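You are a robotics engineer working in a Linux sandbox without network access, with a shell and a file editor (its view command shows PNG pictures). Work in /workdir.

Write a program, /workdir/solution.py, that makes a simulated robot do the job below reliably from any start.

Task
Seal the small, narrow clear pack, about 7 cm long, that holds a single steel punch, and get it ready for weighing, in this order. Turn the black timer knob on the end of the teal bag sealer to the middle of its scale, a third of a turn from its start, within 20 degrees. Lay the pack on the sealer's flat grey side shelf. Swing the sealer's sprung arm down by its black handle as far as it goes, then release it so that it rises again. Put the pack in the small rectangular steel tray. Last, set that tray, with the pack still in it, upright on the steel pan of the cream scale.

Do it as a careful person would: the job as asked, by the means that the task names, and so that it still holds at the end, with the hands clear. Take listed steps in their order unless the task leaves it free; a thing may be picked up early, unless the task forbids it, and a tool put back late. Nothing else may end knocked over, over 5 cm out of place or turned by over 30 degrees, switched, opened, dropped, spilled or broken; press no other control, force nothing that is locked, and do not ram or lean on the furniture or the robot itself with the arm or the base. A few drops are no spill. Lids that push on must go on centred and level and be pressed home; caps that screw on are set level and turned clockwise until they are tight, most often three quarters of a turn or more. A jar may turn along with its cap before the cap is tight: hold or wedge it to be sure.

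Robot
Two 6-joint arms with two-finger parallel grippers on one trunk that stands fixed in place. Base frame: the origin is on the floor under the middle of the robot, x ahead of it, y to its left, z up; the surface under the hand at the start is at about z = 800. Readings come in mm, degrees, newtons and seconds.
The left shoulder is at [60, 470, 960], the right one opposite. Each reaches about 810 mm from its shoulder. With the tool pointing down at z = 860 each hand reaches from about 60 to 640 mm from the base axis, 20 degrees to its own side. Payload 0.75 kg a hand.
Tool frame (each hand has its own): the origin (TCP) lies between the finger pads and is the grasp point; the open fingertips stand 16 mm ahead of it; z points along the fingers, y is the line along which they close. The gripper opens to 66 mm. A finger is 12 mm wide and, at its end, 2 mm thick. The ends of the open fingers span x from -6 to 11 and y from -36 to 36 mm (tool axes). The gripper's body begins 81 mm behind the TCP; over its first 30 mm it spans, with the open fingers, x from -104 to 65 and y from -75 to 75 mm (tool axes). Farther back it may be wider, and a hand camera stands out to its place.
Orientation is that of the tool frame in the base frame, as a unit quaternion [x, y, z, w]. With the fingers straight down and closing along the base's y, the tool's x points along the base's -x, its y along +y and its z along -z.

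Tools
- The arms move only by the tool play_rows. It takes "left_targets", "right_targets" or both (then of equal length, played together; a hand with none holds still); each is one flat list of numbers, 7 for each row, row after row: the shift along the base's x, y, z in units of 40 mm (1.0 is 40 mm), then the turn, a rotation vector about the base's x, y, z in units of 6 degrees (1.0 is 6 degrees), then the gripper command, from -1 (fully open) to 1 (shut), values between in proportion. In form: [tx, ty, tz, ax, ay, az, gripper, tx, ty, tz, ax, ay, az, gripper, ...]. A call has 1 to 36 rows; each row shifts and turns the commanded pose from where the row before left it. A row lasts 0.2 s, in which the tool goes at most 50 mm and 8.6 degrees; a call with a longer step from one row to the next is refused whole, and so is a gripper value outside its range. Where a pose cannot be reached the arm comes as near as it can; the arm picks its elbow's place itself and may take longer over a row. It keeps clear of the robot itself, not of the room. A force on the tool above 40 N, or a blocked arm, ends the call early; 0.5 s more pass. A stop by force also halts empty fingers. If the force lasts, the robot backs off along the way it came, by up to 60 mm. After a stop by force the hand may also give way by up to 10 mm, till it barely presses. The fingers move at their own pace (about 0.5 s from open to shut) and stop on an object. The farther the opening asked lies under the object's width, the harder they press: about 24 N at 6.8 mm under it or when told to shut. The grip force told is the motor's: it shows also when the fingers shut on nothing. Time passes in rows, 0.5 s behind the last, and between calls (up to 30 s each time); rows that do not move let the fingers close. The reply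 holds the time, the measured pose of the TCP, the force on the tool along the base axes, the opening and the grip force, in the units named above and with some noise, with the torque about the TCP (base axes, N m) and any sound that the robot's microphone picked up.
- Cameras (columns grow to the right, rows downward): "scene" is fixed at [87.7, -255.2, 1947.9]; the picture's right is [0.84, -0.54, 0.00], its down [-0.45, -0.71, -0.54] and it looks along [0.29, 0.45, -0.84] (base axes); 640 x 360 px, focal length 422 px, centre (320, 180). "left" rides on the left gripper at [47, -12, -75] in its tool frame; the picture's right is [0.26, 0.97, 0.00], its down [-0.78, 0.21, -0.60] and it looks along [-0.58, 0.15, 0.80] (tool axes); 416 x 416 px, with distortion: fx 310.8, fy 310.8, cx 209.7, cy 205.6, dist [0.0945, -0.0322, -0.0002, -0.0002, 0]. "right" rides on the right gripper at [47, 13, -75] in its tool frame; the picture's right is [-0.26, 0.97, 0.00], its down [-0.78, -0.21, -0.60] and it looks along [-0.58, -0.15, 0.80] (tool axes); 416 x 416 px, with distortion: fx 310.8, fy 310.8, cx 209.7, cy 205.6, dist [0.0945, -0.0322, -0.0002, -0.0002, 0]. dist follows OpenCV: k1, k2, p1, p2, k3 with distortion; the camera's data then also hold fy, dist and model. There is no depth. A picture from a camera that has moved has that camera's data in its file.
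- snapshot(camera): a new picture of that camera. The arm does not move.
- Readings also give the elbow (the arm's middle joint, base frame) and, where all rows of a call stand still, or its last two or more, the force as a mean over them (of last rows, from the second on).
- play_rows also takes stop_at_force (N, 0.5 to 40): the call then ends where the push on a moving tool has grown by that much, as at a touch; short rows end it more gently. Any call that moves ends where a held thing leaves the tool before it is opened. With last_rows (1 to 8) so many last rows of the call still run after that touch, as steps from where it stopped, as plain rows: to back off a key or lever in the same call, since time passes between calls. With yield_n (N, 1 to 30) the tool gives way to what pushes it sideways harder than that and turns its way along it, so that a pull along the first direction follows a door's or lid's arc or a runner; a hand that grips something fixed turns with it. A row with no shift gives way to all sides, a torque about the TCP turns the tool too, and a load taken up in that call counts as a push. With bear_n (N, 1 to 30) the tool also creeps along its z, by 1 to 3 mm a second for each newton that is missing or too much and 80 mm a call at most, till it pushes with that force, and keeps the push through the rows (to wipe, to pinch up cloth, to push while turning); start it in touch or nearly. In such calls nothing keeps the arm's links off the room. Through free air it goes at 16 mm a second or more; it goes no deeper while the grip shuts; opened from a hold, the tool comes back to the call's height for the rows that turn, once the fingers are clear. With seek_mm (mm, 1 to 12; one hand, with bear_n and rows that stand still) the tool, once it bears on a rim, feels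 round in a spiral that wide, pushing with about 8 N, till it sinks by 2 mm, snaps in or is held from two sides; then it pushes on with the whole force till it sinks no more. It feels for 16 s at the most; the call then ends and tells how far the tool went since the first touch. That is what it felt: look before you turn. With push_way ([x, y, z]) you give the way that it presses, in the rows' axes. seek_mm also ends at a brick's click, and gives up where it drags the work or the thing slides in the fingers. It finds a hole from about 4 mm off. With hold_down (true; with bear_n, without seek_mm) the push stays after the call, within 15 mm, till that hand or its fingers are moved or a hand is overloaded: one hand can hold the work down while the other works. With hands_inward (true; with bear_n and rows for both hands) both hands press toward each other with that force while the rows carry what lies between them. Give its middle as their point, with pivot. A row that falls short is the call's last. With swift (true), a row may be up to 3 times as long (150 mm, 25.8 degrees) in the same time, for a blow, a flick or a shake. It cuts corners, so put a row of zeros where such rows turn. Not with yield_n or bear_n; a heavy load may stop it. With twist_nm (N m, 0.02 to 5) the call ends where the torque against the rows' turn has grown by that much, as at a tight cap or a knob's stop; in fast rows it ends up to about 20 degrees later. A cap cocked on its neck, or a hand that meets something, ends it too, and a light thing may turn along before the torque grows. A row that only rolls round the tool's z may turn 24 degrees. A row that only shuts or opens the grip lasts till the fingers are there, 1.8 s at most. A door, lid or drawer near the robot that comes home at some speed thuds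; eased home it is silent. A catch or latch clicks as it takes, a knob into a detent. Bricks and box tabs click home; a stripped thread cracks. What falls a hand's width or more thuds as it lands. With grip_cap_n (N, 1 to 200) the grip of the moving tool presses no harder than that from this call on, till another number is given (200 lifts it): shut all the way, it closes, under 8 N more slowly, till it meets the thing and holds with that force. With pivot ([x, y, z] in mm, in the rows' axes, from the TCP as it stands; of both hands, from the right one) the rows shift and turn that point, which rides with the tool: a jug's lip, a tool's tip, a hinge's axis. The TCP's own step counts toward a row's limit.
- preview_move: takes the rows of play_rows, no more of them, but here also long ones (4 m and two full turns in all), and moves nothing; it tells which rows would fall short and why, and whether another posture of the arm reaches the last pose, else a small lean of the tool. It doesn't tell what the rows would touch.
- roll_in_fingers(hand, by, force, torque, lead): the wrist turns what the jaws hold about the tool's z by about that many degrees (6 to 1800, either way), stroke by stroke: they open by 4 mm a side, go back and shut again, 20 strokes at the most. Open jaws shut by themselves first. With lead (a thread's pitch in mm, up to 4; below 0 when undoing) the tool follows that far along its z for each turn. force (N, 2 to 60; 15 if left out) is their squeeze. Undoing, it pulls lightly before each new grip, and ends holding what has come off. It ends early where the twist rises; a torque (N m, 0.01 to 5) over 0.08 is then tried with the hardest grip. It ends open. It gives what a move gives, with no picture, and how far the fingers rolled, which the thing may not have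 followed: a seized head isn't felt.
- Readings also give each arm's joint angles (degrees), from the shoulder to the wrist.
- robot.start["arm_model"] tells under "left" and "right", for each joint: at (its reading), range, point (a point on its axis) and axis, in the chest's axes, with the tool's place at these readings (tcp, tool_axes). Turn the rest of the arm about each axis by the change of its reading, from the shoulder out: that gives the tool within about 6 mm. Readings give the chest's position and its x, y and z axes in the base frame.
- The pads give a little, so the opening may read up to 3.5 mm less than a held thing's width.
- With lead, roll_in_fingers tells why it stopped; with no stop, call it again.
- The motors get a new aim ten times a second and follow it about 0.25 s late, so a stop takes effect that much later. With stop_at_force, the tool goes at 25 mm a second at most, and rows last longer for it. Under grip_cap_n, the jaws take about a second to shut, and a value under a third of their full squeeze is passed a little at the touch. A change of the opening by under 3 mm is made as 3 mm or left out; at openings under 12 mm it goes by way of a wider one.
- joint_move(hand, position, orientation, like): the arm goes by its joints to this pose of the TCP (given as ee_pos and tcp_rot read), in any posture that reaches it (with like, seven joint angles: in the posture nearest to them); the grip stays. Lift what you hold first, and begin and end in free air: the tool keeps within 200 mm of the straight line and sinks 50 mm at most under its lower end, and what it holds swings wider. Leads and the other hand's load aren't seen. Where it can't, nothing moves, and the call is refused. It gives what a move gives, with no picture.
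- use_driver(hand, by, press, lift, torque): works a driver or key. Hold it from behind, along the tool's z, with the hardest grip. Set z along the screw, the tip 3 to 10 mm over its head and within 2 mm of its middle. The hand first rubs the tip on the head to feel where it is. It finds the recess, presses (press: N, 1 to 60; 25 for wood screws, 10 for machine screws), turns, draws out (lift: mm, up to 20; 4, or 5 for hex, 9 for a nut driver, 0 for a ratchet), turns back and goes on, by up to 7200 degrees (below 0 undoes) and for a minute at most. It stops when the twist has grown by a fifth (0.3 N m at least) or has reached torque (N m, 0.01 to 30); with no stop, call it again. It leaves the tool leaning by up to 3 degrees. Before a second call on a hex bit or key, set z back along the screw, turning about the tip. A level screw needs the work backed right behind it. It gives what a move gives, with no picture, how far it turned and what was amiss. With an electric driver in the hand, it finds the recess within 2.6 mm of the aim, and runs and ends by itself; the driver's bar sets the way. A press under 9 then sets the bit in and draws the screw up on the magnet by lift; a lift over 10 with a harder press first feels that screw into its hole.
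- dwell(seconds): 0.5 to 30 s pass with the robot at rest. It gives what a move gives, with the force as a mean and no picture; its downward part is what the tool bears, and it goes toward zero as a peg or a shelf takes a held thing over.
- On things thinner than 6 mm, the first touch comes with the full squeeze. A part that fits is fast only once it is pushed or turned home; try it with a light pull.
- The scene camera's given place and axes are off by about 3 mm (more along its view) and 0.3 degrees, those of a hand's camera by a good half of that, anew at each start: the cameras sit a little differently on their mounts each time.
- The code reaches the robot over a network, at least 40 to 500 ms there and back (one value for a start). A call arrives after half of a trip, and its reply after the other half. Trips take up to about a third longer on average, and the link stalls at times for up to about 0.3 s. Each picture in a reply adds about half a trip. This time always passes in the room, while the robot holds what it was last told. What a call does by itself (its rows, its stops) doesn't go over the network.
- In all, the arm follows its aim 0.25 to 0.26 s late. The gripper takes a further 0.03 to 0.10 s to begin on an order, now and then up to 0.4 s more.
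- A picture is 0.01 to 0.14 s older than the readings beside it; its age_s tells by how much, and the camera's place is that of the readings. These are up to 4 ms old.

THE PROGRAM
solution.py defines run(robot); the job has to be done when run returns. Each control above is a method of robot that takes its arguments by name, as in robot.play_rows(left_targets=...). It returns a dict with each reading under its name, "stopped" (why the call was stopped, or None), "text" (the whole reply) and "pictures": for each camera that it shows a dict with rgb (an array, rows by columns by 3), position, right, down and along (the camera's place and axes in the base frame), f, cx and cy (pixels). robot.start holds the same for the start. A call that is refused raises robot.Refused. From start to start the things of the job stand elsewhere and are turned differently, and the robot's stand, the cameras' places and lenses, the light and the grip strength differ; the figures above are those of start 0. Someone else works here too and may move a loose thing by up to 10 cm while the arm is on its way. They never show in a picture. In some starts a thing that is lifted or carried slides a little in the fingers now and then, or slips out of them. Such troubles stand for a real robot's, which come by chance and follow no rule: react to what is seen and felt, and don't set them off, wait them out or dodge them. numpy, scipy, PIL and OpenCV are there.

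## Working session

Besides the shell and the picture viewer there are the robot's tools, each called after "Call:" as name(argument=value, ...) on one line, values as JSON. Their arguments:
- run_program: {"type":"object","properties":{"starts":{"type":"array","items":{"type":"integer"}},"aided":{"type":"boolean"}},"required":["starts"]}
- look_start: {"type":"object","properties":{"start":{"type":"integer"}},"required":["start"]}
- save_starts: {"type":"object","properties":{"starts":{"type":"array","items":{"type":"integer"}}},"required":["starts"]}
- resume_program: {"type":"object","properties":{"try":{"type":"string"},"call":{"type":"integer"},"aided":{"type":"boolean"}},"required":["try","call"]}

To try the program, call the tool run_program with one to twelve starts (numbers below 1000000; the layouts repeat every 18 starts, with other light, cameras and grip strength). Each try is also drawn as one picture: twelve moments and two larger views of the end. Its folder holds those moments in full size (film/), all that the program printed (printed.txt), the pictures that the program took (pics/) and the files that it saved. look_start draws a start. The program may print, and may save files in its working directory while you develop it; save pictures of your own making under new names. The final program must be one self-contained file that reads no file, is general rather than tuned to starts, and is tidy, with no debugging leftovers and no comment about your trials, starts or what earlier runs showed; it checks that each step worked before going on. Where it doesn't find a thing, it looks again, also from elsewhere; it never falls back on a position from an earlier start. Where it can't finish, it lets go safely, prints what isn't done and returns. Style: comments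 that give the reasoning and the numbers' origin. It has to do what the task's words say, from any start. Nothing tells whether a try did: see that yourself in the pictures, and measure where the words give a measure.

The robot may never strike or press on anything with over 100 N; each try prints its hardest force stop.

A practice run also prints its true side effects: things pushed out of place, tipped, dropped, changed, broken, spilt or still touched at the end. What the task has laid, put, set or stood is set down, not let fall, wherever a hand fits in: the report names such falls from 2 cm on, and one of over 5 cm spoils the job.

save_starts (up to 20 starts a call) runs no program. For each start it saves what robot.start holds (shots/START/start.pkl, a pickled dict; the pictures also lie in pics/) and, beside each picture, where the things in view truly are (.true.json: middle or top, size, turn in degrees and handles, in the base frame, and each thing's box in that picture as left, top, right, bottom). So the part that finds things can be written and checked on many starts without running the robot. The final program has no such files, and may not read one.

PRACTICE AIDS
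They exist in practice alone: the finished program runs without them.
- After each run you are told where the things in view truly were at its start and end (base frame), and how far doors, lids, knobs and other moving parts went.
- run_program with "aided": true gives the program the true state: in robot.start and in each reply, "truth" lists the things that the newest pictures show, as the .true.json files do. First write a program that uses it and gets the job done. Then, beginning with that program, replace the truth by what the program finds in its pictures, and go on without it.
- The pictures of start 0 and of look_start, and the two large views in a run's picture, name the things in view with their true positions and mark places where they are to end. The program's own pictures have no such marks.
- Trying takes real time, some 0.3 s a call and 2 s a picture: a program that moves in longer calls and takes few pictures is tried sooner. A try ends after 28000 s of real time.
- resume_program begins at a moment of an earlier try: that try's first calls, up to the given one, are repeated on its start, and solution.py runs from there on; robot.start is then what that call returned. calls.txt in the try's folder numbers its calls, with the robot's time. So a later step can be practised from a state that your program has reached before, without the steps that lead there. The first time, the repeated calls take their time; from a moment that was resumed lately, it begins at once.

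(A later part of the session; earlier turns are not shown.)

```bash
cd /workdir && cat src/g_job.py dev/aided.py dev/util.py dev/data.py dev/mont.py
```

```text
# ------------------------------------------------------------------------------ the job

PARKED = np.array([0.0, -19, 91, 0, 108, 0])  # high, and outside the scene camera's view of the work
WORK_MIDDLE, WORK_RADIUS = np.array([470.0, 0.0, BENCH_Z]), 380.0  # all of the bench that the hands reach between them


class Job:
    def __init__(self, robot):
        self.robot = robot
        self.arms = {hand: Arm(robot, hand) for hand in HANDS}
        self.sealer = self.scale = self.tray = self.pack = None

    def boxes(self, *without):
        boxes = dict(FURNITURE, **(sealer_parts(self.sealer) if self.sealer is not None else {}))
        for name, shape in (("scale", scale_box), ("tray", tray_box), ("pack", pack_box)):
            if getattr(self, name) is not None:
                boxes[name] = shape(getattr(self, name))
        return {name: box for name, box in boxes.items() if name not in without}

    def park(self, *but):
        for arm in self.arms.values():
            if arm not in but and np.abs(arm.joints - PARKED).max() > 6:
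                arm.go(PARKED, self.boxes())

    def arm(self, hand):
        """The arm that is to work next, with the other one out of its way."""
        self.park(self.arms[hand])
        return self.arms[hand]

    # ---- looking

    def scene(self):
        view = View(self.robot.snapshot(camera="scene")["pictures"]["scene"])
        for arm in self.arms.values():
            centres, radii, _ = arm_balls(arm.hand, arm.joints[None], arm.width, arm.load)
            view.hide_balls(centres[:, 0], radii + 10)
        view.hide(FURNITURE["deck"].corners(10))
        return view

    def aim_camera(self, arm, points, distance, like):
        """Bring a hand's camera to see points from about so far beyond the fingertips, facing as like does."""
        facing = bearing(like.axes[:, 1]) - 90
        if arm.cargo:  # it must stay level
            turns = np.array([0, -20, 20, -45, 45])
            axes = Choices(Frame([0, 0, 0], turn(Z, turns) @ like.axes), np.abs(turns) / 40)
        else:  # from steeply above, a wrong height misleads least
            turns, pitch = grid((0, -20, 20, -45, 45, -90, 90, 180), (5, 20, 35, 45)).T
            axes = Choices(Frame([0, 0, 0], tool_axes(facing + turns, pitch)),
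                           np.abs(turns) / 40 + np.abs(pitch - 20) / 30 + np.abs(pitch - lean(like)) / 60)
            arm.open(WIDE_OPEN)
        boxes = self.boxes(arm.cargo and arm.cargo.name)
        for tool, joints in arm.vantages(points, axes, distance, boxes):
            if not arm.cargo:
                arm.go(joints, boxes)
                return arm.view()
            corners = plan_way(arm.hand, arm.joints, tool, arm.width, boxes, arm.load)
            if corners:
                self.follow(arm, corners)
                return arm.view()
        raise Trouble(f"the {arm.hand} hand cannot get a view")

    # ---- carrying

    @staticmethod
    def follow(arm, corners):
        for corner in corners:
            arm.reach(corner, 8)

    def plan(self, cargo, goals, hands=HANDS, like=None):
        def extra(tools):
            costs = np.zeros(len(tools))
            if like is not None:  # a grip like the one that the hand has looked from
                costs += np.linalg.norm(turn_vector(tools.axes @ like.axes.T), axis=1) / 90
            if cargo is TRAY and self.pack is not None:  # the wall that leaves the inner finger most room
                costs += 2 * np.clip(1 - (pack_box(self.pack).distance(tools([0, 0, 14]))) / 20, 0, 2) ** 2
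            return costs

        boxes = self.boxes("pack", cargo.name)
        return plan_taking(cargo, getattr(self, cargo.name), goals, boxes, hands, extra)

    def take(self, cargo, goals):
        """Look closely at a thing, grip it so that it can be brought to the goals, and lift it.

        Returns the arm and the goals; where no grip will do for them, these are places to change grip.
        """
        for _ in range(4):
            aims, plan = goals, self.plan(cargo, goals)
            if plan is None:
                boxes = self.boxes("pack", cargo.name)
                aims = with_onward_costs(cargo, bench_goals(self.sealer, cargo, boxes), goals, boxes)
                plan = self.plan(cargo, aims)
            if plan is None:
                raise Trouble(f"no hand can get at the {cargo.name}")
            arm, believed = self.arm(plan.hand), getattr(self, cargo.name)
            (self.watch_pack if cargo is PACK else self.watch_tray)(arm, plan.tool)
            if getattr(self, cargo.name).distance(believed) < 35:
                plan = self.plan(cargo, aims, [arm.hand], plan.tool)
                if plan:
                    break
        else:
            raise Trouble(f"the {cargo.name} is not where a hand can take it")

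        arm.go(plan.joints, self.boxes(*{"pack"} & {cargo.name}))
        arm.open(cargo.opening)
        arm.reach(plan.tool + HOVER * Z, 3)
        early = arm.lower(plan.tool, getattr(self, cargo.name).origin[2] + TRAY_FLOOR * (cargo is TRAY))
        if early > 13:
            raise Trouble(f"a finger came down on the {cargo.name}")
        arm.shut(cargo.force)
        if not arm.holds(cargo):
            raise Trouble(f"the fingers missed the {cargo.name}")
        arm.cargo, arm.grip = cargo, plan.grip
        arm.reach(plan.tool + (HOVER + early) * Z, 6, mm=10)
        return arm, aims

    def put(self, arm, goals):
        """Carry what an arm holds to the best of the goals, set it down and lift the hand off."""
        cargo = arm.cargo
        placing = plan_placing(arm.hand, arm.joints, cargo, arm.grip, goals, self.boxes("pack", cargo.name))
        if placing is None:
            raise Trouble(f"there is no way to carry the {cargo.name}")
        goal, corners = placing
        self.follow(arm, corners)
        arm.reach(corners[-1], 3)
        arm.lower(goal * arm.grip, goal.origin[2] + TRAY_FLOOR * (cargo is TRAY))
        if cargo is TRAY and self.pack is not None:
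            self.pack = goal * self.tray.inverse() * self.pack
        setattr(self, cargo.name, goal)
        arm.open(cargo.release)
        arm.reach(arm.pose + (HOVER + 10) * Z, 8, mm=10)

    # ---- the steps

    def set_timer(self):
        hand, side, pitch, middle = plan_knob(self.sealer, self.boxes())
        arm = self.arm(hand)
        arm.open(WIDE_OPEN)
        arm.go(postures(hand, Frame.join([knob_tool(self.sealer, pitch, middle, 70)]))[0][side, 0], self.boxes())
        sealer, pointer = self.read_dial(arm, self.sealer)
        for _ in range(7):
            if abs(pointer) < 7:  # the middle of the scale is straight up; the pointer is read to about 5 degrees
                arm.reach(knob_tool(sealer, pitch, middle, 70), 10)
                return
            twists = middle + np.linspace(-0.5, 0.5, 11) * np.clip(-pointer, -62, 62)
            # The hand's error changes with its posture, so it looks again as it stands to grip.
            arm.reach(knob_tool(sealer, pitch, twists[0], 32), 3)
            sealer, _ = self.read_dial(arm, sealer)
            arm.open(44)
            for back, within in ((14, 2.5), (0, 1.5)):
                arm.reach(knob_tool(sealer, pitch, twists[0], back), within, mm=8)
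            arm.shut(20)
            if abs(arm.width - 2 * KNOB_RADIUS) < 6:
                # The fingers have centred the hand on the knob; the turn goes on from there.
                held = sealer + (arm.pose.origin - knob_tool(sealer, pitch, twists[0], 0).origin)
                arm.play(*[knob_tool(held, pitch, twist, 0) for twist in twists[1:]], degrees=4)
            arm.open(44)
            arm.reach(arm.pose * Frame(-32 * Z), 8, mm=10)
            arm.open(WIDE_OPEN)
            sealer, pointer = self.read_dial(arm, sealer)
        raise Trouble("the knob does not come to the middle")

    def swing_lever(self):
        hand, joints, axes = plan_lever(self.sealer, self.boxes())
        arm = self.arm(hand)
        arm.go(joints, self.boxes())
        self.look_at_handle(arm)
        arm.shut(10)

        def arc(start, end):
            return [handle_tool(self.sealer, axes, swing) for swing in np.linspace(start, end, 6)[1:]]

        arm.reach(handle_tool(self.sealer, axes, -5), 2)
        arm.play(*arc(-5, 8), *arc(8, 19), mm=8)
        # A clear 7 mm of staying behind tells the stop from the spring.
        bottom = handle_tool(self.sealer, axes, LEVER_SWING)
        pressed = arm.press_down(bottom, bottom.origin[2] - 20, 7)
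        depth = arm.pose.origin[2] - bottom.origin[2]
        arm.play(*arc(LEVER_SWING, 0), mm=10)  # going up with it keeps it from springing
        arm.reach(handle_tool(self.sealer, axes, -9), 8)
        self.park()
        if pressed is None or depth > 12:
            raise Trouble("the sealer's arm did not go down to its stop")

import pickle,traceback,time
np.set_printoptions(suppress=True,precision=1,linewidth=250)
LOG=[];CALLS=[]
class Spy:
    def __init__(s,r): s.r=r;s.start=r.start;s.Refused=r.Refused;s.last=r.start;s.truth={t['name']:t for t in r.start.get('truth',[])};s.tag='';s.n=0
    def __getattr__(s,name):
        def f(**kw):
            r=getattr(s.r,name)(**kw);s.n+=1
            for t in r.get('truth') or []: s.truth[t['name']]=t
            if name=='snapshot':
                c=kw['camera'];LOG.append(dict(tag=s.tag,cam=c,pic=r['pictures'][c],read={k:v for k,v in s.last.items() if k not in('pictures','truth')},truth=list(s.truth.values()),info=dict(INFO)));print(s.n,'snap',len(LOG)-1,c,s.tag);return r
            h=kw.get('hand') or ('left' if 'left_targets' in kw else 'right')
            d=np.array(r[h+'_ee_pos'])-s.last[h+'_ee_pos'];s.last=r
            c=np.reshape(kw[h+'_targets'],(-1,7))[:,:3].sum(0)*40 if name=='play_rows' else np.array(kw['position'])-r[h+'_ee_pos'] if 'position' in kw else ''
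            import sys;fr=sys._getframe(1);who=[]
            while fr and len(who)<3:
                if fr.f_code.co_name not in('play','send','<listcomp>'): who.append(fr.f_code.co_name)
                fr=fr.f_back
            CALLS.append((s.n,name,h,kw,{k:v for k,v in r.items() if k not in('pictures','truth')},who))
            print(f"{s.n} {r['clock']:.1f} {h[0]} {name[:4]} {'<'.join(who[:2])}",np.array(r[h+'_ee_pos']),'cmd',c,'got',d,'f',np.array(r[h+'_wrist_force']).round(),'w',r[h+'_grip_width'],np.delete(r[h+'_joint angles'],2).round() if name=='joint_move' else '',(r['stopped'] or '')[:200],*[l for l in r['text'].split('\n') if 'hear' in l or 'short' in l or 'reach' in l])
            return r
        return f
INFO={}
def packpose(t):
    if 'yaw' in t: return Frame.flat(t['centre'],t['yaw']+82)
    c=np.array(t['corners'])[:,:2];c=c-c.mean(0);return Frame.flat(t['centre'],bearing(np.linalg.svd(c)[2][0]))
class Aided(Job):
    def T(s,n): return s.robot.truth[n]
    def true_pack(s):
        p=packpose(s.T('wrapped punch'));z=p.origin[2]
        lv=875 if z>860 and abs(s.sealer.local(p.origin)[1]+90)<80 else 874 if z>860 else 804 if tray_box(s.true_tray()).distance(p.origin)<5 else 800
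        return Frame.flat([*p.origin[:2],lv],p.yaw)
    def true_tray(s):
        t=s.T('small parts tray');return Frame.flat([*t['centre'][:2],870 if t['centre'][2]>860 else 800],t['yaw'])
    def snapscene(s,tag):
        s.robot.tag=tag;return s.scene()
    def note(s,tag,arm):
        s.robot.tag=tag;INFO.clear();INFO.update({n:(getattr(s,n).origin.copy(),getattr(s,n).yaw) for n in('sealer','scale','tray','pack') if getattr(s,n) is not None})
        if arm.cargo: INFO['grip']=(arm.cargo.name,arm.grip.origin.copy(),arm.grip.axes.copy())
    def read_dial(s,arm,sealer):
        s.note('dial',arm);seen,a=find_dial(arm.view(),sealer)
        print('DIAL',seen.pose.origin+KNOB-s.T('sealing time dial')['centre'],seen.tilt,round(seen.support,2),a,'true',s.T('sealing time dial')['now']-120)
        return seen.pose,a
    def look_at_handle(s,arm):
        s.note('handle',arm);arm.view()
    def watch_pack(s,arm,like,ds=(110,55)):
        for d in ds:
            s.note(f'pack{d}',arm);s.aim_camera(arm,s.pack(grid((-45,0,45),(-25,25),(8,))),d,like);s.pack=s.true_pack()
    def watch_tray(s,arm,like):
        s.note('trayheld' if arm.cargo else 'tray',arm);s.aim_camera(arm,s.tray(grid((-70,0,70),(-45,45),(20,))),80,like);s.tray=s.true_tray()
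        if not arm.cargo: s.pack=s.true_pack()
def run(robot):
    robot=Spy(robot);j=Aided(robot)
    _shut=Arm.shut
    def shut(a,f):
        if f in(5,200): j.note('down%d'%f,a);a.view()
        _shut(a,f)
    Arm.shut=shut
    try:
        j.park();v=j.snapscene('survey');j.sealer=find_sealer(v);j.scale=j.sealer+[283,-299,0];j.tray=j.true_tray();j.pack=j.true_pack()
        print('sealer',j.sealer.origin,j.sealer.yaw)
        j.set_timer();j.park();j.sealer=find_sealer(j.snapscene('survey'));print('sealer',j.sealer.origin,j.sealer.yaw)
        g=with_onward_costs(PACK,shelf_goals(j.sealer),tray_goals(j.tray),j.boxes('pack'),6)
        arm,aims=j.take(PACK,g);j.put(arm,aims);j.watch_pack(arm,arm.pose,(70,));j.park();j.snapscene('onshelf');print('PACK',j.sealer.local(j.pack.origin))
        j.swing_lever();j.snapscene('afterlever');j.pack=j.true_pack();j.tray=j.true_tray()
        arm,aims=j.take(PACK,tray_goals(j.tray));like=plan_placing(arm.hand,arm.joints,PACK,arm.grip,aims,j.boxes('pack'))[0]*arm.grip
        j.watch_tray(arm,like);j.put(arm,tray_goals(j.tray));j.park();j.snapscene('intray');j.pack=j.true_pack();j.tray=j.true_tray();print('PACK',j.tray.local(j.pack.origin))
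        arm,aims=j.take(TRAY,pan_goals(j.scale));j.snapscene('traylifted');print(j.T('small parts tray'));j.put(arm,aims);j.watch_tray(arm,arm.pose);j.park();j.snapscene('end')
        print('TRAY',j.scale.local(j.tray.origin),'PACK',j.tray.local(j.pack.origin))
    except Exception: print(traceback.format_exc())
    finally: pickle.dump(LOG,open('log.pkl','wb'));pickle.dump(CALLS,open('calls.pkl','wb'))
import sys,pickle,glob,json,os
sys.path.insert(0,'/workdir/dev')
from mont import mont,lab
exec(''.join(open(f).read() for f in sorted(glob.glob('/workdir/src/*.py'))))
np.set_printoptions(suppress=True,precision=1,linewidth=200)
def TT(truth,name):
    l=[t for t in truth if t['name']==name];return l[0] if l else None
def logview(l):
    c=l['cam']
    if c=='scene': return View(l['pic'])
    r=l['read'];tool=Frame(r[c+'_ee_pos'],Rotation.from_quat(r[c+'_tcp_rot']).as_matrix())
    v=View(l['pic'],tool)
    for s in(-1,1): v.hide(tool(finger_outline(s,r[c+'_grip_width'],2.5)))
    return v
def draw(v,pts,im=None,col=(0,0,255),s=1):
    if im is None:
        im=np.ascontiguousarray(v.rgb[:,:,::-1]).astype(np.uint8);im[v.free<.5,0]=120
        if s!=1: im=cv2.resize(im,None,fx=s,fy=s,interpolation=cv2.INTER_CUBIC)
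    for u in v.project(np.reshape(pts,(-1,3))):
        u=(u+.5)*s-.5
        if 0<=u[0]<im.shape[1]-1 and 0<=u[1]<im.shape[0]-1: im[int(round(u[1])),int(round(u[0]))]=col
    return im
def shot(s):
    d=pickle.load(open(f'/workdir/shots/{s}/start.pkl','rb'));t=json.load(open(f'/workdir/shots/{s}/pics/000_scene.true.json'))['things']
    return d,t
def rect(v,fr,hx,hy,px):
    P=np.stack([*np.meshgrid(np.arange(-hx,hx,px),np.arange(-hy,hy,px),indexing='ij')],-1);P=np.concatenate([P,0*P[...,:1]],-1)
    return cv2.remap(v.rgb,v.project(fr(P)).astype(np.float32),None,cv2.INTER_CUBIC).clip(0,255).astype(np.uint8)
def packpose(t):
    if 'yaw' in t: return Frame.flat(t['centre'],t['yaw']+90)
    c=np.array(t['corners'])[:,:2];c=c-c.mean(0);return Frame.flat(t['centre'],bearing(np.linalg.svd(c)[2][0]))
import sys,time;sys.path.insert(0,'/workdir/dev')
from util import *
def data(tags,pat=None):
    D=[]
    for r in sorted(glob.glob('runs/0*')):
        if not os.path.exists(r+'/log.pkl') or r<'runs/008' or (pat and not any(p in r+'$' for p in pat)): continue
        L=pickle.load(open(r+'/log.pkl','rb'))
        D+=[(r[5:].replace('start',''),i,l) for i,l in enumerate(L) if any(l['tag'].startswith(t) for t in tags)]
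    return D
def believed(l,n): return Frame.flat(*l['info'][n])
import pickle,sys,cv2,numpy as np
def mont(ims,cols,out,scale=1):
    h=max(i.shape[0] for i in ims);w=max(i.shape[1] for i in ims)
    ims=[np.pad(i,((0,h-i.shape[0]),(0,w-i.shape[1]),(0,0))) for i in ims]
    while len(ims)%cols: ims.append(np.zeros_like(ims[0]))
    m=np.vstack([np.hstack(ims[i:i+cols]) for i in range(0,len(ims),cols)])
    if scale!=1: m=cv2.resize(m,None,fx=scale,fy=scale,interpolation=cv2.INTER_AREA if scale<1 else cv2.INTER_CUBIC)
    cv2.imwrite(out,m)
def lab(rgb,t):
    im=np.ascontiguousarray(rgb[:,:,::-1]).copy();cv2.putText(im,t,(4,im.shape[0]-8),0,.5,(0,255,255),1);return im
if __name__=='__main__':
    L=pickle.load(open(sys.argv[1]+'/log.pkl','rb'));key=sys.argv[2]
    mont([lab(l['pic']['rgb'],f"{i} {l['tag']}") for i,l in enumerate(L) if any(l['tag'].startswith(k) for k in key.split(','))],int(sys.argv[4]) if len(sys.argv)>4 else 4,sys.argv[3])
```

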